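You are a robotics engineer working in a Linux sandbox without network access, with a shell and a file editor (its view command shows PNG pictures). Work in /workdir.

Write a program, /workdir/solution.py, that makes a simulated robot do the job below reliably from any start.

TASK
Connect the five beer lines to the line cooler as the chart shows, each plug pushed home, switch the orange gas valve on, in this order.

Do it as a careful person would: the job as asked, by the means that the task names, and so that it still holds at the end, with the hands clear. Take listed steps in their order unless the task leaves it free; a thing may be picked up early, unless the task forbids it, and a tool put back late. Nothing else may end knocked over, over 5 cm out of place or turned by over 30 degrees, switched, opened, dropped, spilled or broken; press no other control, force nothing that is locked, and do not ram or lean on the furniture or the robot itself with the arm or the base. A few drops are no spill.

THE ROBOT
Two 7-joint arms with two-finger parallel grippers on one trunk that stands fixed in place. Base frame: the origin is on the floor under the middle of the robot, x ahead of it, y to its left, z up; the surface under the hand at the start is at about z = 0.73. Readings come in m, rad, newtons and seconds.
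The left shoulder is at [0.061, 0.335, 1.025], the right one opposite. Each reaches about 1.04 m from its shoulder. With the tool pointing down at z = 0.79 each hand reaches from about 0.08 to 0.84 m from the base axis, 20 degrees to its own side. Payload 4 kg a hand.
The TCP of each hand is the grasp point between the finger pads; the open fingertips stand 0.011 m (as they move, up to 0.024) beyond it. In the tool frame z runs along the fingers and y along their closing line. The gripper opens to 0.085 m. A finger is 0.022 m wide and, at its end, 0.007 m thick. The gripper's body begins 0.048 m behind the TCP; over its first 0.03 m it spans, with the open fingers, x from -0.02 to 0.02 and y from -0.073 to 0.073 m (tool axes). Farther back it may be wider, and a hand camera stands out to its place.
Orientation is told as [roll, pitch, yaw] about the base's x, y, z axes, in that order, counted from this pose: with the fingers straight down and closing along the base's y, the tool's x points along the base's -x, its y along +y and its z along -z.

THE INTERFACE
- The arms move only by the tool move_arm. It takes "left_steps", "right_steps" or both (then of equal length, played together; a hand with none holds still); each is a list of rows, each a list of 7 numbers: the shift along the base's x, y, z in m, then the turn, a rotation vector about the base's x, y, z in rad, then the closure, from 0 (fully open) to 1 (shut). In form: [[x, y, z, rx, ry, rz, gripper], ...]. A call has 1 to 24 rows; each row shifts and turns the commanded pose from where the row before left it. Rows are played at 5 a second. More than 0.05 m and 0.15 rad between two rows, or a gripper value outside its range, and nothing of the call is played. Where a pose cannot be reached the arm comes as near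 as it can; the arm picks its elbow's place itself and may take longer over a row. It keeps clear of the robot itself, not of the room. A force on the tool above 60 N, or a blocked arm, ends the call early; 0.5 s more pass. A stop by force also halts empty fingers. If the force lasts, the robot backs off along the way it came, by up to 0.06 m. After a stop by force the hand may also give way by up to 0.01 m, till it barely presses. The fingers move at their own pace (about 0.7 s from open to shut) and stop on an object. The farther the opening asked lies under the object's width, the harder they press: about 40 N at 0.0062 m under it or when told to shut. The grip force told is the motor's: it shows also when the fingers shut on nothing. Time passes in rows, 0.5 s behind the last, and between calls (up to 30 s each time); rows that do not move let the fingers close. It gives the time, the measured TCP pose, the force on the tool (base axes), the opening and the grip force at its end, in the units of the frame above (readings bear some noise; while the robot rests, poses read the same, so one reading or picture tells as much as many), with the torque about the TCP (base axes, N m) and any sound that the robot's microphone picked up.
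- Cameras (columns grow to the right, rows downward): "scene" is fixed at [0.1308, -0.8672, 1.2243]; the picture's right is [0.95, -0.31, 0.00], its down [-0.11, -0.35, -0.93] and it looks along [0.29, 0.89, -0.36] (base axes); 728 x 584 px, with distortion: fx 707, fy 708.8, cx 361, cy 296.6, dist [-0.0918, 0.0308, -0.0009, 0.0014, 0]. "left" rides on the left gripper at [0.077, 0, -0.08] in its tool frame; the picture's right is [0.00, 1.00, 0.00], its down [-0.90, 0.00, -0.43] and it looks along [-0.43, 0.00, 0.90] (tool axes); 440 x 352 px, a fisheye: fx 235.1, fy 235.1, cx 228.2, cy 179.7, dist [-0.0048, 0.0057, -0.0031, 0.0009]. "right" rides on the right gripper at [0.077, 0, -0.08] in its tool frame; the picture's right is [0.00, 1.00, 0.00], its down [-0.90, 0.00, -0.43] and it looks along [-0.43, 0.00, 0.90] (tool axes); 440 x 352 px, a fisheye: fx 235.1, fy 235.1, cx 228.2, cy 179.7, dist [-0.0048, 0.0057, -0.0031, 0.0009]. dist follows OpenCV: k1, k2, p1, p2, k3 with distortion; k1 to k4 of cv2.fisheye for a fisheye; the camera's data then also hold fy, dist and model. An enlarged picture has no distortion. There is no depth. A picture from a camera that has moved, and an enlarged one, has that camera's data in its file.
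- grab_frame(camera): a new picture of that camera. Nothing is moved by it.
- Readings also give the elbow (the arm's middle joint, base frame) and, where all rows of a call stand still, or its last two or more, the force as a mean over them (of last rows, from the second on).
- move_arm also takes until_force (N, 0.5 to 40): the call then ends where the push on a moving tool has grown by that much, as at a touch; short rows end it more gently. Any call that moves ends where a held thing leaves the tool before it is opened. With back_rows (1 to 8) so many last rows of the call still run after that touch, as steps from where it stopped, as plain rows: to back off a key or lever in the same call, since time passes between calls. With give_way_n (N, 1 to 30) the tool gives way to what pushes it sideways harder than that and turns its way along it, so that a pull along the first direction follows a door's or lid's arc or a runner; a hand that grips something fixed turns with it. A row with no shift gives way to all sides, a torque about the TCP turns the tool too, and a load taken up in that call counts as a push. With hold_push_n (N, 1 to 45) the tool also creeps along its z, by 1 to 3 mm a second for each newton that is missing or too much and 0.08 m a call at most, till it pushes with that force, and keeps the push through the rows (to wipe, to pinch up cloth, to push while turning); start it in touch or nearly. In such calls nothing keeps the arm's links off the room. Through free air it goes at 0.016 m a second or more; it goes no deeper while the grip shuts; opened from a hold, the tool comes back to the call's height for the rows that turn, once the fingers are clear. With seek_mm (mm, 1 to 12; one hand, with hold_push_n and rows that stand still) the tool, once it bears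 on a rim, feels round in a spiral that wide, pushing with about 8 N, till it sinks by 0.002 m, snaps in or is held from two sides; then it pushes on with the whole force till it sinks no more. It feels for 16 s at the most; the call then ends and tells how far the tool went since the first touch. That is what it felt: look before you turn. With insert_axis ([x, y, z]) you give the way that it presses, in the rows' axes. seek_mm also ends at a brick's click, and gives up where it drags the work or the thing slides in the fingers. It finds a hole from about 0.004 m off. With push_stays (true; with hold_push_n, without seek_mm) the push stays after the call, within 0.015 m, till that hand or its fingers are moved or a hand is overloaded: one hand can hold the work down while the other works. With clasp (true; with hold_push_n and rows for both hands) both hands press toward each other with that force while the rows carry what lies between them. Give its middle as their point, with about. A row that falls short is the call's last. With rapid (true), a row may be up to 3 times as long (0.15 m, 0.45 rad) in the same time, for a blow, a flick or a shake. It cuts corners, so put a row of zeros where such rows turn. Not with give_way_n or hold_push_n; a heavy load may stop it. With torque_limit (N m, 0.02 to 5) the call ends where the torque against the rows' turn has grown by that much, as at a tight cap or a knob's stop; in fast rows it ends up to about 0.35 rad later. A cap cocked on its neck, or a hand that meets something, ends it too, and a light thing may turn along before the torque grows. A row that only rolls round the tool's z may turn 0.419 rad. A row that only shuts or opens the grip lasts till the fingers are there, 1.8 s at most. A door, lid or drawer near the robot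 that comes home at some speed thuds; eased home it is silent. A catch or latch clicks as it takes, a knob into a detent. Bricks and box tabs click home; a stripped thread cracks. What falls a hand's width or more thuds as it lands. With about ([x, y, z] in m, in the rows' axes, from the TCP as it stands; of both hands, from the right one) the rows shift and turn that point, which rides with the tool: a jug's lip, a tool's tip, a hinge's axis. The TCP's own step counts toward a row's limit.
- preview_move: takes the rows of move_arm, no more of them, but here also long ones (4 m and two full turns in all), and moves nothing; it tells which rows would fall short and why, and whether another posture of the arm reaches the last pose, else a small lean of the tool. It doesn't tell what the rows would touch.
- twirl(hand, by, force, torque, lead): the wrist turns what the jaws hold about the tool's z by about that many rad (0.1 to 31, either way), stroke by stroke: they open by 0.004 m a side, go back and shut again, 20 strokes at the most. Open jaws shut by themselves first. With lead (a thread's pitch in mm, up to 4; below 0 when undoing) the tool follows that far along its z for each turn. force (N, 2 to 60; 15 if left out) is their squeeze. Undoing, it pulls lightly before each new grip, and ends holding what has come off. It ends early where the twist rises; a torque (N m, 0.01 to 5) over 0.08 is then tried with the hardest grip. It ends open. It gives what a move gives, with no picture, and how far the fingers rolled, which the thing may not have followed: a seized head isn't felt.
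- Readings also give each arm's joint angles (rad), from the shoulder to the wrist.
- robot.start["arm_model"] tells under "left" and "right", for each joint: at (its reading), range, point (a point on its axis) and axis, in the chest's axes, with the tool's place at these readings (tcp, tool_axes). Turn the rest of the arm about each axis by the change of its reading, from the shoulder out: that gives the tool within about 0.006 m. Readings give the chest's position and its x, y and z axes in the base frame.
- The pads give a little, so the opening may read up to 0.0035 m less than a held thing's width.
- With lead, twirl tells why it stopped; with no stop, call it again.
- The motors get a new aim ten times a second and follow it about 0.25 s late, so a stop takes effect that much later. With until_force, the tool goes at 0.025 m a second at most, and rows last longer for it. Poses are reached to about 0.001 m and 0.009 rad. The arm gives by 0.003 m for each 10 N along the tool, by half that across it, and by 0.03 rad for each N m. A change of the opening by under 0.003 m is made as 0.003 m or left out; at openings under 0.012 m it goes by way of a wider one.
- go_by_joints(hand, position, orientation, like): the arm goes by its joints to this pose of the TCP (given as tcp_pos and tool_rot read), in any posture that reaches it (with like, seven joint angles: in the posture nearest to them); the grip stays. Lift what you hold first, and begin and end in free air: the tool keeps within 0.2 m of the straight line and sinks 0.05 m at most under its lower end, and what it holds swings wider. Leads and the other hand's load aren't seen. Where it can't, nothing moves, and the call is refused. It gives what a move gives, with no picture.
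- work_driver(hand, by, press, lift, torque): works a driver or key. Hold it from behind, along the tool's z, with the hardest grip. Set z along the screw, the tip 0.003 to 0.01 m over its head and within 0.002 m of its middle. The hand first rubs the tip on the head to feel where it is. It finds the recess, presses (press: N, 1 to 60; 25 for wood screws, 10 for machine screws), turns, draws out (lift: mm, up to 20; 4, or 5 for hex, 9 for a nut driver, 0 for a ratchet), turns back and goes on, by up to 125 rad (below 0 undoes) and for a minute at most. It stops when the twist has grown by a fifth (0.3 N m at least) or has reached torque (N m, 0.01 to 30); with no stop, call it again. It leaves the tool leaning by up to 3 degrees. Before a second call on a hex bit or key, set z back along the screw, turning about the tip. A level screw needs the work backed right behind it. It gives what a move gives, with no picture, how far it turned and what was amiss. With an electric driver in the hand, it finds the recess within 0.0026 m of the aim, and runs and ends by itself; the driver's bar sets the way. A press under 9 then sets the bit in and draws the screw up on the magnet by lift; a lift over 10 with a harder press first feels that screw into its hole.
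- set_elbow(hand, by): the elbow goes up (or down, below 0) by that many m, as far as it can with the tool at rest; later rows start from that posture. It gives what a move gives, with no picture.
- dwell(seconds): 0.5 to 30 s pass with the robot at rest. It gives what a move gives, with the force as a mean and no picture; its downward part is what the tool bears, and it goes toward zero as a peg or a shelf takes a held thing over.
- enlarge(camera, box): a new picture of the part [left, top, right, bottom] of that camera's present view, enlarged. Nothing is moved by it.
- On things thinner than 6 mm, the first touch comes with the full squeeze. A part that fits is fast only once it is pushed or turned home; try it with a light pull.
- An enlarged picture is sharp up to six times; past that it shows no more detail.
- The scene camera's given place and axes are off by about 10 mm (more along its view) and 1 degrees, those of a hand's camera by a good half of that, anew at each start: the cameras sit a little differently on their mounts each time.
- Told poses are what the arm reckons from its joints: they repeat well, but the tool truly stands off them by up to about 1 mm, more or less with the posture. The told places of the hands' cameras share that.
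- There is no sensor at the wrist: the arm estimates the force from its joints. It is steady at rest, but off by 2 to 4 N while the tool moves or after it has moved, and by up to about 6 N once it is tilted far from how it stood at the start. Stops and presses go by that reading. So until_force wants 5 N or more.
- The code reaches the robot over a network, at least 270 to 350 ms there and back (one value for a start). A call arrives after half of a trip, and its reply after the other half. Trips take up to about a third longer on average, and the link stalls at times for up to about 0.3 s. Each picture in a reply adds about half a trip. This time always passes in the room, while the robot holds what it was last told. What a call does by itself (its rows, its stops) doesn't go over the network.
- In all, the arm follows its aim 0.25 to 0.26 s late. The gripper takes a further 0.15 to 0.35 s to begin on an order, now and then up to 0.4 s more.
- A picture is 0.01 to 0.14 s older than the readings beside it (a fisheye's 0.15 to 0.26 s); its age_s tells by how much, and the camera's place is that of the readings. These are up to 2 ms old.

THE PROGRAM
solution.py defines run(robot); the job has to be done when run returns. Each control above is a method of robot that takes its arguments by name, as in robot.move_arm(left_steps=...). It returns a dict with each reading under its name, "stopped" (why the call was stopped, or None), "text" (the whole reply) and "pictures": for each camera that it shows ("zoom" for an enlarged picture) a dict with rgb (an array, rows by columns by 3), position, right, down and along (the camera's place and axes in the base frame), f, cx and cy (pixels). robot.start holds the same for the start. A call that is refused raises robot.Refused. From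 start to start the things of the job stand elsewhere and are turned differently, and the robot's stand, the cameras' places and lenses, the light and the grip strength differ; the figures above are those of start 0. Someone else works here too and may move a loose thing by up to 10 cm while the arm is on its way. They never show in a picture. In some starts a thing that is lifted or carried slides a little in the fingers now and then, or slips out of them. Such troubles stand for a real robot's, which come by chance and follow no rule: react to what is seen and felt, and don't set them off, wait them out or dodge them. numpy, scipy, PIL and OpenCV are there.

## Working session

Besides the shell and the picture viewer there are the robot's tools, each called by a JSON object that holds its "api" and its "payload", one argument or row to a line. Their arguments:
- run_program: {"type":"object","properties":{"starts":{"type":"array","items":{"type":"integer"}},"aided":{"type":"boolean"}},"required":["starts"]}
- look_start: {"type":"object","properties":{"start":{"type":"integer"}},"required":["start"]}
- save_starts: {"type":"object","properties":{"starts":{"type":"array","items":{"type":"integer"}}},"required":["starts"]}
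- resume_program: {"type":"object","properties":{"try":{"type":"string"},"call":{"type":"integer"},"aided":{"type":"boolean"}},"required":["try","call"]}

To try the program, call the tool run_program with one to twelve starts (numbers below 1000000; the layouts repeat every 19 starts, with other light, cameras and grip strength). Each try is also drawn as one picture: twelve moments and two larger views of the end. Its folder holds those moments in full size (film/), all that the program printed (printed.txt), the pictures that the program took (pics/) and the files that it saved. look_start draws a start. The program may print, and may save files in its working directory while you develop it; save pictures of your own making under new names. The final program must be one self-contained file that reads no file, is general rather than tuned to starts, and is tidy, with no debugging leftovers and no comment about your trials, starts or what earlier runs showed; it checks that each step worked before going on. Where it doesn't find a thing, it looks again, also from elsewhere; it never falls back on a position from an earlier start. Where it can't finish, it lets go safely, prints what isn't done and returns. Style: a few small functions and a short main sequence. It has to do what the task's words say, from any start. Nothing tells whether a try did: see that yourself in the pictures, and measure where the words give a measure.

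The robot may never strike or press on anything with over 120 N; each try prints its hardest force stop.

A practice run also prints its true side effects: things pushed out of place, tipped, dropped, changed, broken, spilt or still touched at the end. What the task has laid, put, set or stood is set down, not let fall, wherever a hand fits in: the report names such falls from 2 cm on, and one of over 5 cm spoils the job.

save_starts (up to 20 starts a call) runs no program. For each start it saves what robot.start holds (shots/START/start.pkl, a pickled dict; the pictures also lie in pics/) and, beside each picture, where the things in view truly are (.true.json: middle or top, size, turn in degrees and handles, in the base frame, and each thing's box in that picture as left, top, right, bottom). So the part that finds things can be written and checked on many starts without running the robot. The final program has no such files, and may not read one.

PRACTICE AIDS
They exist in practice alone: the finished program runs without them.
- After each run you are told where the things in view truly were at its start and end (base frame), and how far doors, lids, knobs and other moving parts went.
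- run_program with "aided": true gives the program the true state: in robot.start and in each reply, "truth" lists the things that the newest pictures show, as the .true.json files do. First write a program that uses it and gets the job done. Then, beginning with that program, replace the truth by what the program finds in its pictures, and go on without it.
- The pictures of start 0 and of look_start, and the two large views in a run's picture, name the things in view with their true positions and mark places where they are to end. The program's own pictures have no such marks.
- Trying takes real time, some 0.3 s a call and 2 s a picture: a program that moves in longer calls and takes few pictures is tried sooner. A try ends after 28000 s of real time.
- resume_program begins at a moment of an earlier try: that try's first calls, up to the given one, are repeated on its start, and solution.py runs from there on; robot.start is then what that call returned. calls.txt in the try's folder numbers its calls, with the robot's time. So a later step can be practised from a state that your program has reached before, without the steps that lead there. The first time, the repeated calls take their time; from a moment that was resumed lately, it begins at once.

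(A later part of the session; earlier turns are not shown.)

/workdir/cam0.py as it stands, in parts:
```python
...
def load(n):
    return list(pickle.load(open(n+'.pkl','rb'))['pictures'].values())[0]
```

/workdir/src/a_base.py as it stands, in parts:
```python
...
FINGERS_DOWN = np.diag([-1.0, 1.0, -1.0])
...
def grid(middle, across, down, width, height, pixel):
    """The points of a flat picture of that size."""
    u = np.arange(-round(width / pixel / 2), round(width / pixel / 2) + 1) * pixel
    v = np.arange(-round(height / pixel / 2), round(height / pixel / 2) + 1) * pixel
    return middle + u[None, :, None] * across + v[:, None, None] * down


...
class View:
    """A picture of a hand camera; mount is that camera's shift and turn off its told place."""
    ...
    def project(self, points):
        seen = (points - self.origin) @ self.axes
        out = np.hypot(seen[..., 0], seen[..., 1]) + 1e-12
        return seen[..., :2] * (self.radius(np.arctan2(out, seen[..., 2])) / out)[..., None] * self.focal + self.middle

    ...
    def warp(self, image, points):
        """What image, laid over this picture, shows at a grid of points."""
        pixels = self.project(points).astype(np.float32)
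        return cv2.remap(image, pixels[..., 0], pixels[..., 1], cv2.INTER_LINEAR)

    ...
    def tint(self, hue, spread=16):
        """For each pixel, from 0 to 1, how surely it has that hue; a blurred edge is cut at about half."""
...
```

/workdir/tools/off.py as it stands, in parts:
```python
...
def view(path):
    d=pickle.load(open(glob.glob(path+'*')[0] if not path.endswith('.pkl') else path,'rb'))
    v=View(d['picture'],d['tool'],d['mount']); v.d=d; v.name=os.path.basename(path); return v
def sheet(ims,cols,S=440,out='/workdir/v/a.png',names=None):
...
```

```bash
cd /workdir/src; cat d_moves.py; cat e_valve.py; cat m_main.py; cat dev.py
```

```text
# ---------------------------------------------------------------- taking a plug

Grasp = namedtuple("Grasp", "pose cost direct")


def hover(pose, height=0.075):
    return shifted(pose, -height * pose.axes[:, 2])


def grasp_pose(cell, plug, flipped, roll, lean):
    """The pose that takes the plug as deep as the counter allows, and how far the fingertips pass its axis."""
    rise = np.arcsin(plug.axis[2])
    axes = attitude(yaw_of(plug.axis) + np.pi * flipped, roll, lean + (-rise if flipped else rise))
    middle = plug.at + GRIP_AT * plug.axis
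    corner = np.abs(axes[2, :2]) @ (0.011, NARROW_GAP / 2 + 0.007)
    bite = min(0.005, (middle[2] - cell.counter - 0.0005 - corner) / -axes[2, 2])
    return Pose(middle - (FINGERTIP - bite) * axes[:, 2], axes), bite


def feasible(cell, pose, margin=0.003):
    way = [pose, hover(pose, 0.035), hover(pose)]
    return -0.8 < angles_of(pose.axes)[0] < 3.8 and cell.left.reaches(*way) and cell.room(way, WIDE_GAP) > margin


def plan_grasp(cell, plug):
    """The best way to take the plug, or None. Only a direct one holds it so that it can be pushed home."""
    options = []
    for flipped, roll, lean in itertools.product((0, 1), np.linspace(-0.54, 0.54, 13), (0, 0.15, 0.28, 0.35, 0.43)):
        pose, bite = grasp_pose(cell, plug, flipped, roll, lean)
        direct = not flipped and abs(roll) < 0.1 and lean > 0.25
        if bite > -0.002:
            options.append(Grasp(pose, abs(roll) + abs(lean - 0.35) if direct else 2 - 100 * bite, direct))
    return next((grasp for grasp in sorted(options, key=lambda g: g.cost) if feasible(cell, grasp.pose)), None)


def landings(cell, sighting, plug, pose):
    """Ways to bring the fingers down beside the plug, best first: a cost, a shift along it and an opening."""
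    yaw, found = yaw_of(plug.axis), []
    for shift, gap in itertools.product((0, 0.012, 0.024, 0.036, -0.012, -0.024, -0.036), (WIDE_GAP, NARROW_GAP)):
        prints = [plug.at + (shift - 0.003) * heading(yaw) + side * (gap / 2 + 0.0035) * heading(yaw + np.pi / 2)
                  for side in (1, -1)]
        cost = sum(sighting.clutter(middle, yaw, 0.024, 0.008) for middle in prints)
        upright = abs(pose.axes[2, 1]) < 0.05
        if (upright or gap == NARROW_GAP) and (not shift or feasible(cell, shifted(pose, shift * heading(yaw)))):
            found.append((cost + 2.5 * abs(shift) + 0.01 * (shift < 0) + 0.02 * (gap == NARROW_GAP), shift, gap))
    return sorted(found)


def find_plug(cell, colour):
    """Looks down on the counter, first where the line was last seen, for its plug that is easiest to take."""
    hand, row = cell.left, cell.cooler
    places = [row.middle - back * row.inward + side * row.left - SOCKET_HEIGHT * UP
              for back, side in itertools.product((0.13, 0.04, 0.22), (-0.25, -0.05, 0.15, -0.43, 0.3))]
    if colour in cell.last_seen:
        places.sort(key=lambda place: np.linalg.norm(place - cell.last_seen[colour]))
        places.insert(0, cell.last_seen[colour])
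    for place in places:
        poses = [hand.eased(overhead(place, attitude(row.yaw + yaw, lean=-0.15), 0.3)) for yaw in (1.3, 2.4, 0.3)]
        pose = next((pose for pose in poses if cell.room([pose]) > 0.015), None)
        if pose is None:
            continue
        cell.travel(hand, pose)
        sighting = Sighting(cell, hand.look(place, 0.36))
        if not sighting.plugs[colour]:
            sighting = Sighting(cell, hand.look())
        options = [(grasp.cost + 2 * landings(cell, sighting, plug, grasp.pose)[0][0], number)
                   for number, plug in enumerate(sighting.plugs[colour]) if (grasp := plan_grasp(cell, plug))]
        if options:
            return sighting.plugs[colour][min(options)[1]], sighting
    raise CannotFinish(f"no loose {colour} plug was found within reach")


def close_in(cell, colour, plug, view):
    """Hovers over the plug and measures it from two views. Gives it, its grasp and the last sighting, or None."""
    hand = cell.left
    for _ in range(3):
        grasp = plan_grasp(cell, plug)
        if not grasp or not cell.travel(hand, hover(grasp.pose)):
            return None
        sighting = Sighting(cell, hand.look(plug.at, 0.15))
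        if not sighting.plugs[colour]:
            return None
        seen = min(sighting.plugs[colour], key=lambda other: np.linalg.norm(other.at - plug.at))
        plug, misfit = fit_plug([view, sighting.view], colour, plug, level_axes(yaw_of(plug.axis)),
                                (0.003, 0.002, 0.001, 0, 0.03, 0.05))
        if misfit < 0.13 and plug.at[2] > cell.counter + PLUG_RADIUS - 0.002:
            plug = Plug(np.maximum(plug.at, (-1, -1, cell.counter + PLUG_RADIUS)), plug.axis)
            grasp = plan_grasp(cell, plug)
            return grasp and (plug, grasp, sighting)
        plug, view = seen, sighting.view
    return None


def seize(cell, plug, pose, shift, gap):
    """Comes down with that shift and opening, slides to the pose and closes. True if that holds one plug."""
    hand, landing = cell.left, shifted(pose, shift * heading(yaw_of(plug.axis)))
    hand.opening = gap
    hand.move(hover(landing, 0.03), settle=True)
    if not hand.move(landing, guard=7, step=0.004) and hand.pose.at[2] > landing.at[2] + 0.0025:
        return False
    if shift:
        hand.move(at_height(pose, max(pose.at[2], hand.pose.at[2]) + 0.0005), guard=10)
    if np.linalg.norm(hand.pose.at - pose.at) > 0.004:
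        return False
    hand.grip(0)
    return 0.012 < hand.gap < 0.0172


def let_go(cell):
    hand = cell.left
    hand.grip(WIDE_GAP)
    hand.move(hover(hand.aim, 0.05), settle=True)


def better_place(cell, sighting, plug, pose):
    """The hand's pose that lays the plug, now held in that pose, where it can be taken directly; or None."""
    options = []
    for reach, bearing, turn in itertools.product((0.03, 0.05, 0.08, 0.12), range(12), (0, 0.6, -0.6, 1.3, -1.3)):
        spin = Rotation.from_rotvec(turn * UP).as_matrix()
        at = np.r_[(plug.at + reach * heading(bearing * np.pi / 6))[:2], cell.counter + PLUG_RADIUS]
        cost = reach + 0.04 * abs(turn) + 0.3 * sighting.clutter(at, yaw_of(plug.axis) + turn, 0.05, 0.04)
        laid = Plug(at, heading(yaw_of(plug.axis) + turn))
        options.append((cost, laid, Pose(at + spin @ (pose.at - plug.at), spin @ pose.axes)))
    for _, laid, release in sorted(options, key=lambda option: option[0]):
        again = grasp_pose(cell, laid, False, 0, 0.35)[0]
        around = [shifted(again, 0.012 * heading(bearing * np.pi / 2)) for bearing in range(4)]
        if (0.03 < (cell.cooler.middle - laid.at) @ cell.cooler.inward < 0.23 and feasible(cell, release)
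                and all(feasible(cell, other) for other in around) and cell.room(between(pose, release)) > 0.001):
            return release
    return None


def take_plug(cell, colour, attempt):
    """Takes a loose plug of that colour. Gives it in the tool's axes, or None if the hand is empty again."""
    hand = cell.left
    hand.opening = WIDE_GAP
    plug, overview = find_plug(cell, colour)
    found = close_in(cell, colour, plug, overview.view)
    if not found:
        return None
    plug, grasp, sighting = found
    ways = landings(cell, sighting, plug, grasp.pose)
    if seize(cell, plug, grasp.pose, *ways[attempt % min(len(ways), 5)][1:]):
        pose = hand.pose
        if grasp.direct:
            return Plug((plug.at - pose.at) @ pose.axes * (1, 0, 1), unit(plug.axis @ pose.axes * (1, 0, 1)))
        release = better_place(cell, overview, plug, pose)
        if release:
            hand.move(shifted(pose, 0.008 * UP), shifted(release, 0.008 * UP), guard=12)
            hand.move(at_height(hand.aim, release.at[2]), guard=7, step=0.004)
            cell.last_seen[colour] = hand.pose.at + FINGERTIP * hand.pose.axes[:, 2]
    let_go(cell)
    return None


# ---------------------------------------------------------------- connecting a plug

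def in_hand(pose, held):
    return Plug(pose.at + pose.axes @ held.at, pose.axes @ held.axis)


def holding(held, plug, roll):
    """The hand's pose that brings the held plug to the place of that level one."""
    axes = attitude(yaw_of(plug.axis), roll, np.arctan2(held.axis[2], -held.axis[0]))
    return Pose(plug.at - axes @ held.at, axes)


def measure_held(pose, view, colour, held):
    """The held plug as the view shows it, for it may have slipped; None if it isn't there."""
    plug, misfit = fit_plug([view], colour, in_hand(pose, held), pose.axes, (0.002, 0.001, 0.002, 0, 0.05, 0), 0.005)
    print('MISFIT', round(misfit, 3))
    return Plug((plug.at - pose.at) @ pose.axes, plug.axis @ pose.axes) if misfit < 0.15 else None


def choose_roll(cell, socket, held):
    """The least roll about the plug with which the arm gets from before the socket to beyond home; or None."""
    for roll in sorted(np.linspace(-0.6, 0.6, 13), key=abs):
        staged, home, beyond = (holding(held, socket.plug(short), roll) for short in (STAGE + 0.004, 0, -0.03))
        if cell.left.reaches(staged, beyond) and cell.room([home], 2 * PLUG_RADIUS) > 0.001:
            return roll
    return None


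def carry(cell, socket, held, roll):
    """Brings the held plug, low and along the front of the units, before the socket. True on arrival."""
    hand, inward = cell.left, socket.row.inward
    height = cell.counter + CARRY_HEIGHT
    start = in_hand(hand.pose, held).at
    lifted = shifted(hand.aim, (height - start[2]) * UP)
    back = min(0.0, (socket.hole - start) @ inward - LANE) * inward
    turned = holding(held, Plug(np.r_[(start + back)[:2], height], inward), 0)
    before = holding(held, Plug(np.r_[(socket.hole - LANE * inward)[:2], height], inward), roll)
    staged = holding(held, socket.plug(STAGE), roll)
    return hand.move(lifted, shifted(lifted, back), turned, before, staged, guard=12, settle=True)


def see_hole(view, socket):
    """Where the view shows the socket's hole; its surveyed place if it is hidden."""
    spots = dark_spots(view, 2 * HOLE_RADIUS * view.focal[0] / np.linalg.norm(socket.hole - view.origin))
    seen = [point for point in view.on_plane(spots, socket.hole, socket.row.inward)
            if np.linalg.norm(point - socket.hole) < 0.003]
    return seen[0] if seen else socket.hole


def push_home(hand, home, inward):
    """Puts the plug's tip into the hole, feeling for it if need be, and pushes until it snaps. True if it did."""
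    def short():
        return (home.at - hand.pose.at) @ inward

    hand.move(shifted(home, -0.019 * inward), guard=7)
    rest = hand.force
    hand.move(shifted(home, -0.009 * inward), guard=7, step=0.002)
    if short() > 0.012:
        print('RIM', np.round(1000 * (hand.pose.at - home.at), 1))
        hand.play([hand.aim] * 2, hold_push_n=9, seek_mm=5, insert_axis=inward.tolist())
        if short() > 0.012:
            return False
    for _ in range(9):
        if "snap" in hand.reply["text"]:
            break
        force = hand.force - rest
        if not hand.play([shifted(hand.aim, 0.004 * inward + 0.0005 * (force - (force @ inward) * inward))]):
            break
    print('PUSHED', np.round(1000 * (hand.pose.at - home.at), 1), hand.force - rest, "snap" in hand.reply["text"])
    return "snap" in hand.reply["text"]


def is_home(view, socket):
    plug, misfit = fit_plug([view], socket.colour, socket.plug(), level_axes(socket.row.yaw),
                            (0.004, 0.001, 0.0002, 0, 0.01, 0.01), 0.005)
    print('HOME', np.round(1000 * (plug.at - socket.plug().at), 1), round(misfit, 3))
    return misfit < 0.2 and (socket.plug().at - plug.at) @ socket.row.inward < 0.002


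def lay_down(cell):
    hand = cell.left
    hand.move(shifted(hand.aim, -0.05 * cell.cooler.inward), guard=12)
    hand.move(at_height(hand.aim, cell.counter + 0.027), guard=7)
    let_go(cell)


def connect(cell, socket):
    hand, colour, inward = cell.left, socket.colour, socket.row.inward
    for attempt in range(6):
        held = take_plug(cell, colour, attempt)
        if not held:
            continue
        roll = choose_roll(cell, socket, held)
        if roll is None or not carry(cell, socket, held, roll):
            lay_down(cell)
            continue
        view = hand.look(socket.plug(STAGE - 0.008).at, 0.09)
        held = measure_held(hand.pose, view, colour, held)
        if not held:
            lay_down(cell)
            continue
        hole = see_hole(view, socket)
        print('HOLE', np.round(1000 * (hole - socket.hole), 1))
        home = shifted(holding(held, socket.plug(), roll), hole - socket.hole)
        snapped = push_home(hand, home, inward)
        if (home.at - hand.pose.at) @ inward > 0.012:
            lay_down(cell)
            continue
        hand.play([hand.pose] * 2)
        print('END', np.round(1000 * (in_hand(hand.pose, held).at - socket.plug().at - hole + socket.hole), 1))
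        let_go(cell)
        if is_home(hand.look(socket.plug().at, 0.09), socket) or snapped:
            cell.seated.add(socket)
            return
    raise CannotFinish(f"the {colour} line could not be connected")


# ---------------------------------------------------------------- the gas valve

Valve = namedtuple("Valve", "pivot yaw")
HANDLE_STENCIL = ((-32, 32, (0, 3, 6), 1.0), (-32, 32, (9, 13), -0.6), (37, 43, (0, 3, 6), -0.3), (-43, -37, (0, 3, 6), -0.3))


def spot_handle(cell, view):
    """The middle and the yaw (either way along it) of the top of the orange handle, or None."""
    plan, points = view.plan(view.tint(34, 20), cell.counter + HANDLE_TOP)
    found = matches(plan, points, HANDLE_STENCIL, 0.55)
    return next(((at, yaw) for at, yaw, _ in found if not hidden(cell, view, at + 0.003 * UP)), None)


def sight_handle(cell, near):
    """The handle as seen from straight above, or None."""
    cell.travel(cell.right, overhead(near, attitude(cell.rail.yaw - 0.8, lean=-0.15), 0.25))
    return spot_handle(cell, cell.right.look(near, 0.2))


def find_valve(cell):
    """Looks for the handle beside the rail; its pivot is at the end that has the brass post under it."""
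    hand, row = cell.right, cell.rail
    for back, side in ((0.1, -0.22), (0.15, -0.35), (0.15, -0.05), (0.05, -0.3), (0.15, 0.15)):
        place = row.middle - back * row.inward + side * row.left
        cell.travel(hand, facing(place, attitude(row.yaw), 0.3))
        view = hand.look(place, 0.4)
        handle = spot_handle(cell, view)
        handle = handle and sight_handle(cell, handle[0])
        if handle:
            ends = [Valve(handle[0] - (HANDLE_LENGTH / 2 - HANDLE_HEEL) * heading(yaw), yaw)
                    for yaw in (handle[1], handle[1] + np.pi)]
            posts = [view.warp(view.tint(40, 20), grid(end.pivot - 0.04 * UP, row.left, UP, 0.014, 0.02, 0.001)).mean()
                     for end in ends]
            print('POSTS', posts)
            if abs(posts[0] - posts[1]) > 0.1:
                return ends[np.argmax(posts)]
    raise CannotFinish("the gas valve was not found")


def on_handle(cell, yaw):
    """The pose that holds the handle when it points that way."""
    return Pose(cell.valve.pivot + 0.036 * heading(yaw) + (FINGERTIP - 0.013) * UP, attitude(yaw + np.pi))


def switch_on(cell):
    """Turns the handle a quarter turn to the left, toward ON."""
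    hand, on = cell.right, cell.valve.yaw + np.pi / 2
    cell.travel(cell.left, resting(cell.left, -1))
    for attempt in range(4):
        handle = sight_handle(cell, cell.valve.pivot + 0.015 * heading(on - np.pi / 4))
        if not handle:
            continue
        left = (on - handle[1] + np.pi / 4) % np.pi - np.pi / 4
        print('LEFT', left)
        if left < 0.04:
            return
        hand.opening = 0.036
        cell.travel(hand, hover(on_handle(cell, on - left), 0.04))
        if hand.move(on_handle(cell, on - left), guard=7):
            hand.grip(0)
            print('GAP', hand.gap)
            for yaw in np.linspace(on - left, on + 0.02, 17)[1:]:
                hand.play([on_handle(cell, yaw)])
                print(hand.reply['right_ft_torque'])
        hand.grip(0.036)
        hand.move(hover(hand.aim, 0.05), settle=True)
    raise CannotFinish("the gas valve is not on")


def run(robot):
    cell = Cell(robot)
    try:
        survey(cell)
        for socket in read_chart(cell):
            print('=== SOCKET', socket.colour, socket.hole)
            connect(cell, socket)
        switch_on(cell)
    except CannotFinish as e:
        print('FAILED', e)
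    print('\n' * 40)


# ---- development tracing
import pickle as _pk, sys as _sys, re as _re
np.set_printoptions(precision=4, suppress=True, linewidth=200)
_N = [0]
_T = {'truth': {}}
_look, _play, _rearrange = Hand.look, Hand.play, Hand.rearrange
def _who():
    f = _sys._getframe(2)
    while f.f_code.co_name in ('move', 'travel', 'grip', 'park', 'play', '<lambda>', 'g'): f = f.f_back
    return f.f_code.co_name
def _look2(self, *a, **k):
    v = _look(self, *a, **k); _N[0] += 1
    name = f'v{_N[0]:03d}_{_who()}'; v.name = name
    _pk.dump(dict(picture=v.picture, tool=v.tool_axes, mount=self.mount, hand=self.name, pose=tuple(self.pose), gap=self.gap, truth=_T.get('last')), open(name + '.pkl', 'wb'))
    print('  PIC', name, 'call', _T.get('n'))
    return v
def _swivel(self):
    p = self.pose; a = unit(p.at - WRIST * p.axes[:, 2] - self.shoulder); up = unit(UP - a * a[2]); v = np.array(self.reply[self.name + '_elbow']) - self.shoulder
    return round(float(np.arctan2(v @ np.cross(up, a) * np.sign(self.shoulder[1]), v @ up)), 2)
def _say(self, who, n, goal):
    l = self.reply
    extra = '|'.join(x for x in l['text'].split('\n') if not x.startswith(('time', 'left_', 'right_', 'chest', 'left joints', 'right joints', 'stopped', 'stops so far')))
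    print(f"   m{_T.get('n')} {l['time']} {who} {self.name[0]} n{n}", self.pose.at, np.round(angles_of(self.pose.axes), 2), 'e', np.round(1000 * (self.pose.at - goal.at), 1), 'F', self.force, self.gap, 'sw', _swivel(self), np.round(l[self.name + '_joint angles'], 1) if who in ('rearrange', 'find_plug', 'carry', 'close_in') else '', (l['stopped'] or '')[:90], extra[:260])
def _play2(self, poses, **k):
    r = _play(self, poses, **k); _say(self, _who(), len(poses), poses[-1]); return r
def _rearrange2(self, pose):
    _rearrange(self, pose); _say(self, 'rearrange', 0, pose)
Hand.look, Hand.play, Hand.rearrange = _look2, _play2, _rearrange2
class _R:
    def __init__(s, r): s._r = r; _T['n'] = 0
    def __getattr__(s, k):
        v = getattr(s._r, k)
        if k in ('start', 'Refused'): return v
        def call(**kw):
            try: rep = v(**kw)
            except s._r.Refused as e: print('REFUSED', k, e); raise
            _T['n'] += 1
            if rep.get('truth') and rep.get('pictures'): _T['last'] = rep['truth']
            return rep
        return call
def _trace(name, show=lambda r, *a: r):
    f = globals()[name]
    def g(*a, **k):
        r = f(*a, **k); print(' ', name, '->', show(r, *a)); return r
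    globals()[name] = g
def _err(plug, colour):
    t = [x for x in _T.get('last') or [] if x['name'] == colour + ' plug']
    if not t: return ''
    x = min(t, key=lambda x: np.linalg.norm(plug.at + .005 * plug.axis - x['centre']))
    return f"err {np.round(1000 * (plug.at + .005 * plug.axis - x['centre']), 1)} tilt {x.get('tilt')}"
def _pl(p): return f"{p.at} yaw {np.degrees(yaw_of(p.axis)):.0f} rise {np.degrees(np.arcsin(p.axis[2])):.1f}"
_trace('find_plug', lambda r, cell, colour, *a: _pl(r[0]) + ' ' + _err(r[0], colour) + f' of {len(r[1].plugs[colour])}')
_trace('close_in', lambda r, cell, colour, *a: r and _pl(r[0]) + ' ' + _err(r[0], colour) + f' grasp {np.round(angles_of(r[1].pose.axes), 2)} {r[1].direct}')
_trace('seize', lambda r, *a: (r, a[3:]))
_trace('measure_held', lambda r, pose, view, colour, held, *a: r and f"{r.at} lean {np.arctan2(r.axis[2], -r.axis[0]):.3f} d {np.round(1000 * (r.at - held.at), 1)} {np.arctan2(r.axis[2], -r.axis[0]) - np.arctan2(held.axis[2], -held.axis[0]):.3f} " + _err(in_hand(pose, r), colour))
_trace('find_valve', lambda r, *a: (r, [(t['pivot'], t['now']) for t in _T.get('last') or [] if 'valve' in t['name']]))
_trace('spot_handle')
_run = run
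def run(robot): _run(_R(robot))
```

```bash
cd /workdir; ls; ls tools runs; cat tools/off.py; cat tools/show.py; ls runs/007*/ | head -60; cat shots/0/pics/*scene.true.json | head -c 5000
```

```text
cal0.pkl
cam0.py
e1.py
e2.py
e3.py
e4.py
lib0.py
mont.py
pics
runs
shots
solution.py
src
start0
t1.py
t2.py
t3.py
t4.py
t5.py
t6.py
t7.py
t8.py
t9.py
tools
v
runs:
002_start0
003_start0
004_start0
005_start0
006_start0
007_start2
007_start8
008_start0
009_start0

tools:
kin.py
off.py
show.py
import pickle, numpy as np, sys, glob, os, cv2
np.set_printoptions(precision=4,suppress=True,linewidth=200)
def load_src(parts='a_base b_cell c_plugs d_moves e_valve'):
    g={}
    for p in parts.split():
        f=f'/workdir/src/{p}.py'
        if os.path.exists(f): exec(compile(open(f).read(),f,'exec'),g)
    return g
G=load_src(); globals().update({k:v for k,v in G.items() if not k.startswith('__')})
def view(path):
    d=pickle.load(open(glob.glob(path+'*')[0] if not path.endswith('.pkl') else path,'rb'))
    v=View(d['picture'],d['tool'],d['mount']); v.d=d; v.name=os.path.basename(path); return v
def sheet(ims,cols,S=440,out='/workdir/v/a.png',names=None):
    o=[]
    for i,a in enumerate(ims):
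        a=np.clip(a,0,255).astype(np.uint8)
        if a.ndim==2: a=np.dstack([a]*3)
        k=S/max(a.shape[:2]); a=cv2.resize(np.ascontiguousarray(a),None,fx=k,fy=k,interpolation=cv2.INTER_AREA if k<1 else cv2.INTER_LINEAR)
        b=np.zeros((S,S,3),np.uint8); b[:min(S,a.shape[0]),:min(S,a.shape[1])]=a[:S,:S]
        if names: cv2.putText(b,str(names[i]),(3,S-5),0,0.45,(255,255,255),1)
        o.append(b)
    while len(o)%cols: o.append(np.zeros_like(o[0]))
    cv2.imwrite(out,np.vstack([np.hstack(o[i:i+cols]) for i in range(0,len(o),cols)])[...,::-1])
import sys; sys.path.insert(0,'/workdir/tools')
from off import *
S,C,d=int(sys.argv[1]),int(sys.argv[2]),sys.argv[3]
fs=[glob.glob(f'/workdir/runs/{d}/v{int(n):03d}_*')[0] for n in sys.argv[4:]]
sheet([view(f).rgb[::-1,::-1] for f in fs],C,S,names=[os.path.basename(f)[:-4] for f in fs])
runs/007_start2/:
calls.txt
film
film.png
pics
printed.txt
solution.py
v001_find_row.pkl
v002_find_row.pkl
v003_survey_row.pkl
v004_survey_row.pkl
v005_survey_row.pkl
v006_survey_row.pkl
v007_survey_row.pkl
v008_survey_row.pkl
v009_survey_row.pkl
v010_survey_row.pkl
v011_survey_row.pkl
v012_survey_row.pkl
v013_survey_row.pkl
v014_survey_row.pkl
v015_survey_row.pkl
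v016_survey_row.pkl
v017_survey_row.pkl
v018_survey_row.pkl
v019_survey_row.pkl
v020_survey_row.pkl
v021_read_chart.pkl
v022_read_chart.pkl
v023_run.pkl
v024_run.pkl
v025_run.pkl
v026_run.pkl
v027_run.pkl

runs/007_start8/:
calls.txt
film
film.png
pics
printed.txt
solution.py
v001_find_row.pkl
v002_find_row.pkl
v003_survey_row.pkl
v004_survey_row.pkl
v005_survey_row.pkl
v006_survey_row.pkl
v007_survey_row.pkl
v008_survey_row.pkl
v009_survey_row.pkl
v010_survey_row.pkl
v011_survey_row.pkl
v012_survey_row.pkl
v013_survey_row.pkl
v014_survey_row.pkl
v015_survey_row.pkl
v016_survey_row.pkl
v017_survey_row.pkl
v018_survey_row.pkl
{"time_s": 0.0, "things": [{"name": "yellow line", "centre": [0.392, 0.254, 0.733], "corners": [[0.361, 0.377, 0.737], [0.382, 0.135, 0.732], [0.414, 0.138, 0.732], [0.392, 0.391, 0.737]], "top_z": 0.737, "box": [281, 284, 346, 344]}, {"name": "yellow plug", "centre": [0.349, 0.398, 0.737], "size": [0.015, 0.015, 0.052], "yaw": -154.0, "tilt": 90, "foot_top_z": [0.73, 0.745], "box": [264, 281, 284, 292]}, {"name": "yellow plug", "centre": [0.382, 0.412, 0.737], "size": [0.015, 0.015, 0.052], "yaw": 28.0, "tilt": 90, "foot_top_z": [0.73, 0.745], "box": [280, 277, 298, 288]}, {"name": "red line", "centre": [0.312, -0.253, 0.728], "corners": [[0.238, -0.347, 0.704], [0.255, -0.362, 0.714], [0.397, -0.151, 0.737], [0.367, -0.131, 0.737]], "top_z": 0.737, "box": [307, 425, 398, 596]}, {"name": "red plug", "centre": [0.38, -0.111, 0.737], "size": [0.015, 0.015, 0.052], "yaw": -34.0, "tilt": 90, "foot_top_z": [0.727, 0.747], "box": [364, 404, 381, 430]}, {"name": "red plug", "centre": [0.41, -0.131, 0.737], "size": [0.015, 0.015, 0.052], "yaw": -33.0, "tilt": 90, "foot_top_z": [0.727, 0.747], "box": [392, 409, 408, 434]}, {"name": "blue line", "centre": [0.494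, 0.179, 0.734], "corners": [[0.455, 0.067, 0.733], [0.485, 0.058, 0.732], [0.539, 0.307, 0.737], [0.504, 0.309, 0.737]], "top_z": 0.737, "box": [363, 291, 407, 358]}, {"name": "blue plug", "centre": [0.509, 0.333, 0.737], "size": [0.015, 0.015, 0.052], "yaw": 166.0, "tilt": 90, "foot_top_z": [0.729, 0.746], "box": [359, 282, 368, 296]}, {"name": "blue plug", "centre": [0.543, 0.33, 0.737], "size": [0.015, 0.015, 0.052], "yaw": 163.0, "tilt": 90, "foot_top_z": [0.73, 0.745], "box": [376, 281, 386, 294]}, {"name": "green line", "centre": [0.463, -0.182, 0.733], "corners": [[0.428, -0.298, 0.732], [0.455, -0.304, 0.732], [0.507, -0.055, 0.737], [0.466, -0.048, 0.738]], "top_z": 0.738, "box": [415, 382, 500, 503]}, {"name": "green plug", "centre": [0.469, -0.024, 0.739], "size": [0.015, 0.015, 0.052], "yaw": 115.0, "tilt": 92, "foot_top_z": [0.73, 0.747], "box": [406, 365, 421, 388]}, {"name": "green plug", "centre": [0.511, -0.031, 0.737], "size": [0.015, 0.015, 0.052], "yaw": -4.0, "tilt": 90, "foot_top_z": [0.73, 0.745], "box": [436, 365, 450, 386]}, {"name": "purple line", "centre": [0.474, 0.11, 0.735], "corners": [[0.433, 0.242, 0.737], [0.478, -0.011, 0.733], [0.506, -0.006, 0.733], [0.465, 0.239, 0.739]], "top_z": 0.739, "box": [337, 308, 433, 376]}, {"name": "purple plug", "centre": [0.427, 0.265, 0.737], "size": [0.015, 0.015, 0.052], "yaw": -166.0, "tilt": 90, "foot_top_z": [0.729, 0.746], "box": [322, 300, 341, 314]}, {"name": "purple plug", "centre": [0.46, 0.262, 0.738], "size": [0.015, 0.015, 0.052], "yaw": -59.0, "tilt": 87, "foot_top_z": [0.729, 0.747], "box": [341, 299, 358, 312]}, {"name": "orange gas valve", "centre": [0.472, -0.361, 0.784], "handles": [[0.472, -0.347, 0.784]], "moves": "turns", "axis": [0.0, 0.0, 1.0], "pivot": [0.472, -0.385, 0.776], "now":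 0.0, "shut_open": [0.0, 90.0], "box": [518, 461, 565, 513]}]}
```

```bash
cd /workdir; python3 - <<'E'
import sys; sys.path.insert(0,'tools')
from off import *
vs=[view('runs/007_start2/v027'),view('runs/007_start8/v027'),view('runs/007_start2/v026'),view('runs/007_start8/v026')]
ims=[]
for v in vs[:2]:
    ims+= [v.rgb[::-1,::-1], 255*v.tint(34,20)[::-1,::-1]]
sheet(ims,2,600)
E
cat tools/kin.py | head -80; cat t7.py | head -40
```

```text
import pickle, numpy as np, sys
sys.path.insert(0,'/workdir/src')
from a_base import *
np.set_printoptions(precision=3,suppress=True,linewidth=200)
S=pickle.load(open('/workdir/shots/0/start.pkl','rb'))
def fk(h,q,S=S):
    m=S['arm_model'][h]; R=np.eye(3); t=np.zeros(3); pts=[];axs=[]
    for a,p,ax,qq in zip(m['at'],m['point'],m['axis'],q):
        p=np.array(p);ax=np.array(ax)
        pts.append(R@p+t); axs.append(R@ax)
        r=Rotation.from_rotvec(ax*(qq-a)).as_matrix()
        t=t+R@(p-r@p); R=R@r
    c=np.array(S['chest position'])
    return Pose(R@m['tcp']+t+c, R@np.array(m['tool_axes']).T), np.array(pts)+c, np.array(axs)
def ik(h,pose,q0,w=0.02,swivel=None):
    lim=np.array(S['arm_model'][h]['range'])
    def r(q):
        p,pts,_=fk(h,q)
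        return np.r_[(p.at-pose.at)*10, Rotation.from_matrix(p.axes@pose.axes.T).as_rotvec()*3, w*(q-q0)]
    s=optimize.least_squares(r,np.clip(q0,lim[:,0]+1e-3,lim[:,1]-1e-3),bounds=(lim[:,0],lim[:,1]))
    return s.x, np.linalg.norm(s.fun[:6])
def swivel(h,q):
    p,pts,_=fk(h,q); s,e,w=pts[1],pts[3],pts[5]; a=unit(w-s)
    up=unit(UP-a*a[2]); out=np.cross(up,a)*(1 if h=='left' else -1); v=e-s
    return np.arctan2(v@out,v@up)
def iks(h,pose,psi,q0=None):
    if q0 is None: q0=np.array([-0.4,1.0,-0.9,1.9,0.9,1.0,1.9 if angles_of(pose.axes)[0]<1 else 0.3])
    def r(q):
        p,pts,_=fk(h,q)
        return np.r_[(p.at-pose.at)*10, Rotation.from_matrix(p.axes@pose.axes.T).as_rotvec()*3, swivel(h,q)-psi]
    s=optimize.least_squares(r,q0)
    lim=np.array(S['arm_model'][h]['range'])
    return s.x, np.linalg.norm(s.fun[:6]), np.minimum(s.x-lim[:,0],lim[:,1]-s.x).min()
import sys,time; sys.path.insert(0,'/workdir/tools')
from off import *
def fake_cell(truth):
    p=[x for x in truth if 'valve' in x['name']][0]['pivot']
    c=Cell.__new__(Cell); c.rail=Row(np.array([p[0]+.105,p[1]+.235,.77]),0,.06); c.cooler=Row(c.rail.middle+(0,.34,0),0,.05); c.fixtures=[]; c.seated=set(); c.last_seen={}
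    return c
def overlay(v,plugs):
    im=np.ascontiguousarray(v.rgb.astype(np.uint8))
    for p in plugs:
        a,b=v.project(np.array([p.at-0.015*p.axis,p.at+.031*p.axis])); cv2.arrowedLine(im,tuple(map(int,a)),tuple(map(int,b)),(0,255,255),1)
    return im[::-1,::-1]
if __name__=='__main__':
  for s in (2,8):
    T=sum([view(f'/workdir/runs/007_start{s}/v0{n}').d['truth'] for n in (27,23)],[])
    c=fake_cell(T)
    for n in (23,24,25,26):
        v=view(f'/workdir/runs/007_start{s}/v0{n}')
        for col in COLOURS:
            t=time.time(); ps=spot_plugs(c,v,col); t1=time.time()-t
            for p in ps:
                t=time.time(); f,bad=fit_plug([v],col,p,np.eye(3),np.array([.003,.003,.0001,0,0,.1])); t2=time.time()-t
                tr=[np.array(x['centre']) for x in T if x['name']==col+' plug']
                e=min([f.at+.005*f.axis-x for x in tr],key=np.linalg.norm)
                print(s,n,col,f.at,round(np.degrees(yaw_of(f.axis))),'err',np.round(e*1000,1),'bad',round(bad,3),round(t1,2),round(t2,2))
```

View /workdir/v/a.png

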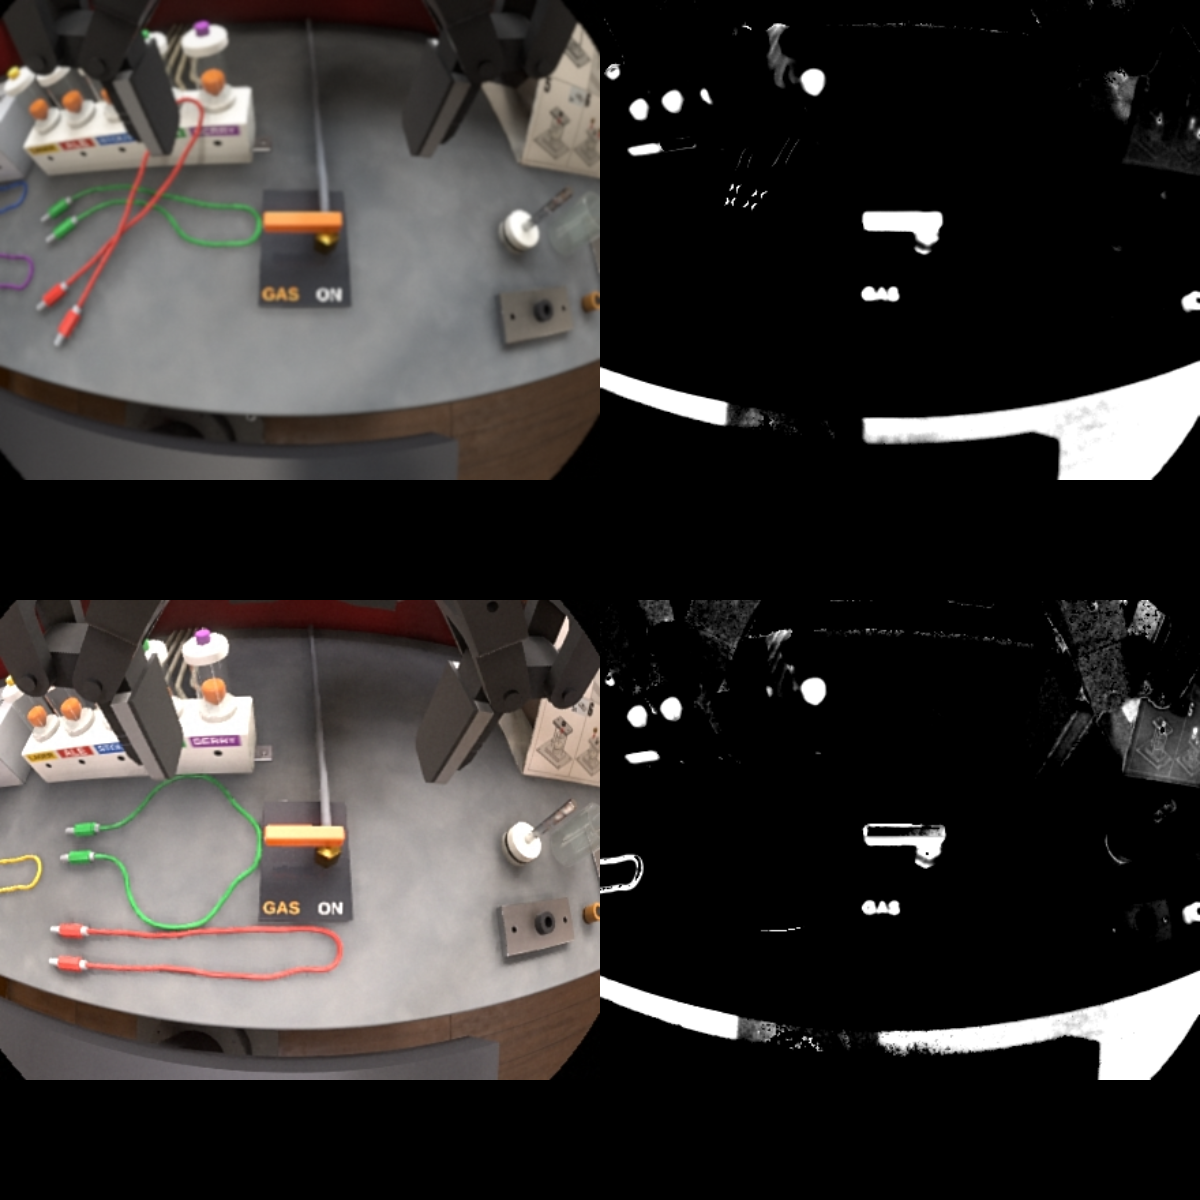

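```bash
cd /workdir; python3 - <<'E'
import sys; sys.path.insert(0,'tools')
from off import *
import json
for s in (2,8):
    v=view(f'runs/007_start{s}/v027')
    t=[x for x in v.d['truth'] if 'valve' in x['name']][0]; print(t)
    p=np.array(t['pivot']); p[2]=0.79
    for d in ([0,0.03,0],[0,0.045,0],[-0.007,0.03,-0.006],[-0.008,0,-0.04]):
        px=v.project(p+d); print(s,d,px,v.rgb[int(px[1]+.5),int(px[0]+.5)])
# handle colours in start pictures
for s in range(19):
    S=pickle.load(open(f'shots/{s}/start.pkl','rb'))
    T=json.load(open(glob.glob(f'shots/{s}/pics/*scene.true.json')[0]))['things']
    t=[x for x in T if 'valve' in x['name']][0]
    p=np.array(t['pivot']); p[2]=0.79
    v=View(S['pictures']['right'],FINGERS_DOWN,np.zeros(6))
    pts=grid(p+(0,0.023,0),np.eye(3)[0],np.eye(3)[1],0.06,0.11,0.0005)
    im=v.warp(v.rgb,pts)
    globals().setdefault('ims',[]).append(im)
    print(s,t['pivot'],t['handles'],v.project(p))
sheet(ims,7,200)
E
```

```text
{'name': 'orange gas valve', 'centre': [0.372, -0.311, 0.784], 'handles': [[0.372, -0.297, 0.784]], 'moves': 'turns', 'axis': [0.0, 0.0, 1.0], 'pivot': [0.372, -0.335, 0.776], 'now': 0.0, 'shut_open': [0.0, 90.0]}
2 [0, 0.03, 0] [222.4009 191.1661] [255. 175.  98.]
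2 [0, 0.045, 0] [235.1562 191.2454] [255. 182. 108.]
2 [-0.007, 0.03, -0.006] [222.4929 183.5956] [168.  75.  26.]
2 [-0.008, 0, -0.04] [200.4082 171.6506] [104.  89.  40.]
{'name': 'orange gas valve', 'centre': [0.372, -0.261, 0.784], 'handles': [[0.372, -0.247, 0.784]], 'moves': 'turns', 'axis': [0.0, 0.0, 1.0], 'pivot': [0.372, -0.285, 0.776], 'now': 0.0, 'shut_open': [0.0, 90.0]}
8 [0, 0.03, 0] [221.087  180.6383] [255. 247. 180.]
8 [0, 0.045, 0] [234.0379 180.8308] [255. 252. 186.]
8 [-0.007, 0.03, -0.006] [221.2605 173.0021] [233. 105.  48.]
8 [-0.008, 0, -0.04] [199.1655 161.3421] [72. 37.  9.]
0 [0.472, -0.385, 0.776] [[0.472, -0.347, 0.784]] [158.2949 159.6736]
1 [0.372, -0.385, 0.776] [[0.372, -0.347, 0.784]] [146.0894  63.8591]
2 [0.372, -0.335, 0.776] [[0.372, -0.297, 0.784]] [148.9366  95.1643]
3 [0.422, -0.335, 0.776] [[0.422, -0.297, 0.784]] [145.9002 129.1428]
4 [0.372, -0.385, 0.776] [[0.372, -0.347, 0.784]] [135.3842 109.0318]
5 [0.372, -0.335, 0.776] [[0.372, -0.297, 0.784]] [105.1522  89.1286]
6 [0.372, -0.335, 0.776] [[0.372, -0.297, 0.784]] [123.2537  40.2496]
7 [0.372, -0.335, 0.776] [[0.372, -0.297, 0.784]] [124.4719  96.8253]
8 [0.372, -0.285, 0.776] [[0.372, -0.247, 0.784]] [127.4709  82.9377]
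9 [0.372, -0.385, 0.776] [[0.372, -0.347, 0.784]] [149.8474  63.7823]
10 [0.422, -0.385, 0.776] [[0.422, -0.347, 0.784]] [137.3227  87.7669]
11 [0.422, -0.285, 0.776] [[0.422, -0.247, 0.784]] [118.4741 114.2619]
12 [0.422, -0.285, 0.776] [[0.422, -0.247, 0.784]] [100.9237 110.2558]
13 [0.422, -0.335, 0.776] [[0.422, -0.297, 0.784]] [134.6395 121.4305]
14 [0.422, -0.385, 0.776] [[0.422, -0.347, 0.784]] [144.2751 131.5982]
15 [0.372, -0.335, 0.776] [[0.372, -0.297, 0.784]] [142.088  95.489]
16 [0.472, -0.335, 0.776] [[0.472, -0.297, 0.784]] [143.9676 148.035 ]
17 [0.422, -0.285, 0.776] [[0.422, -0.247, 0.784]] [ 99.1391 115.1537]
18 [0.372, -0.435, 0.776] [[0.372, -0.397, 0.784]] [130.2565  72.1776]
```

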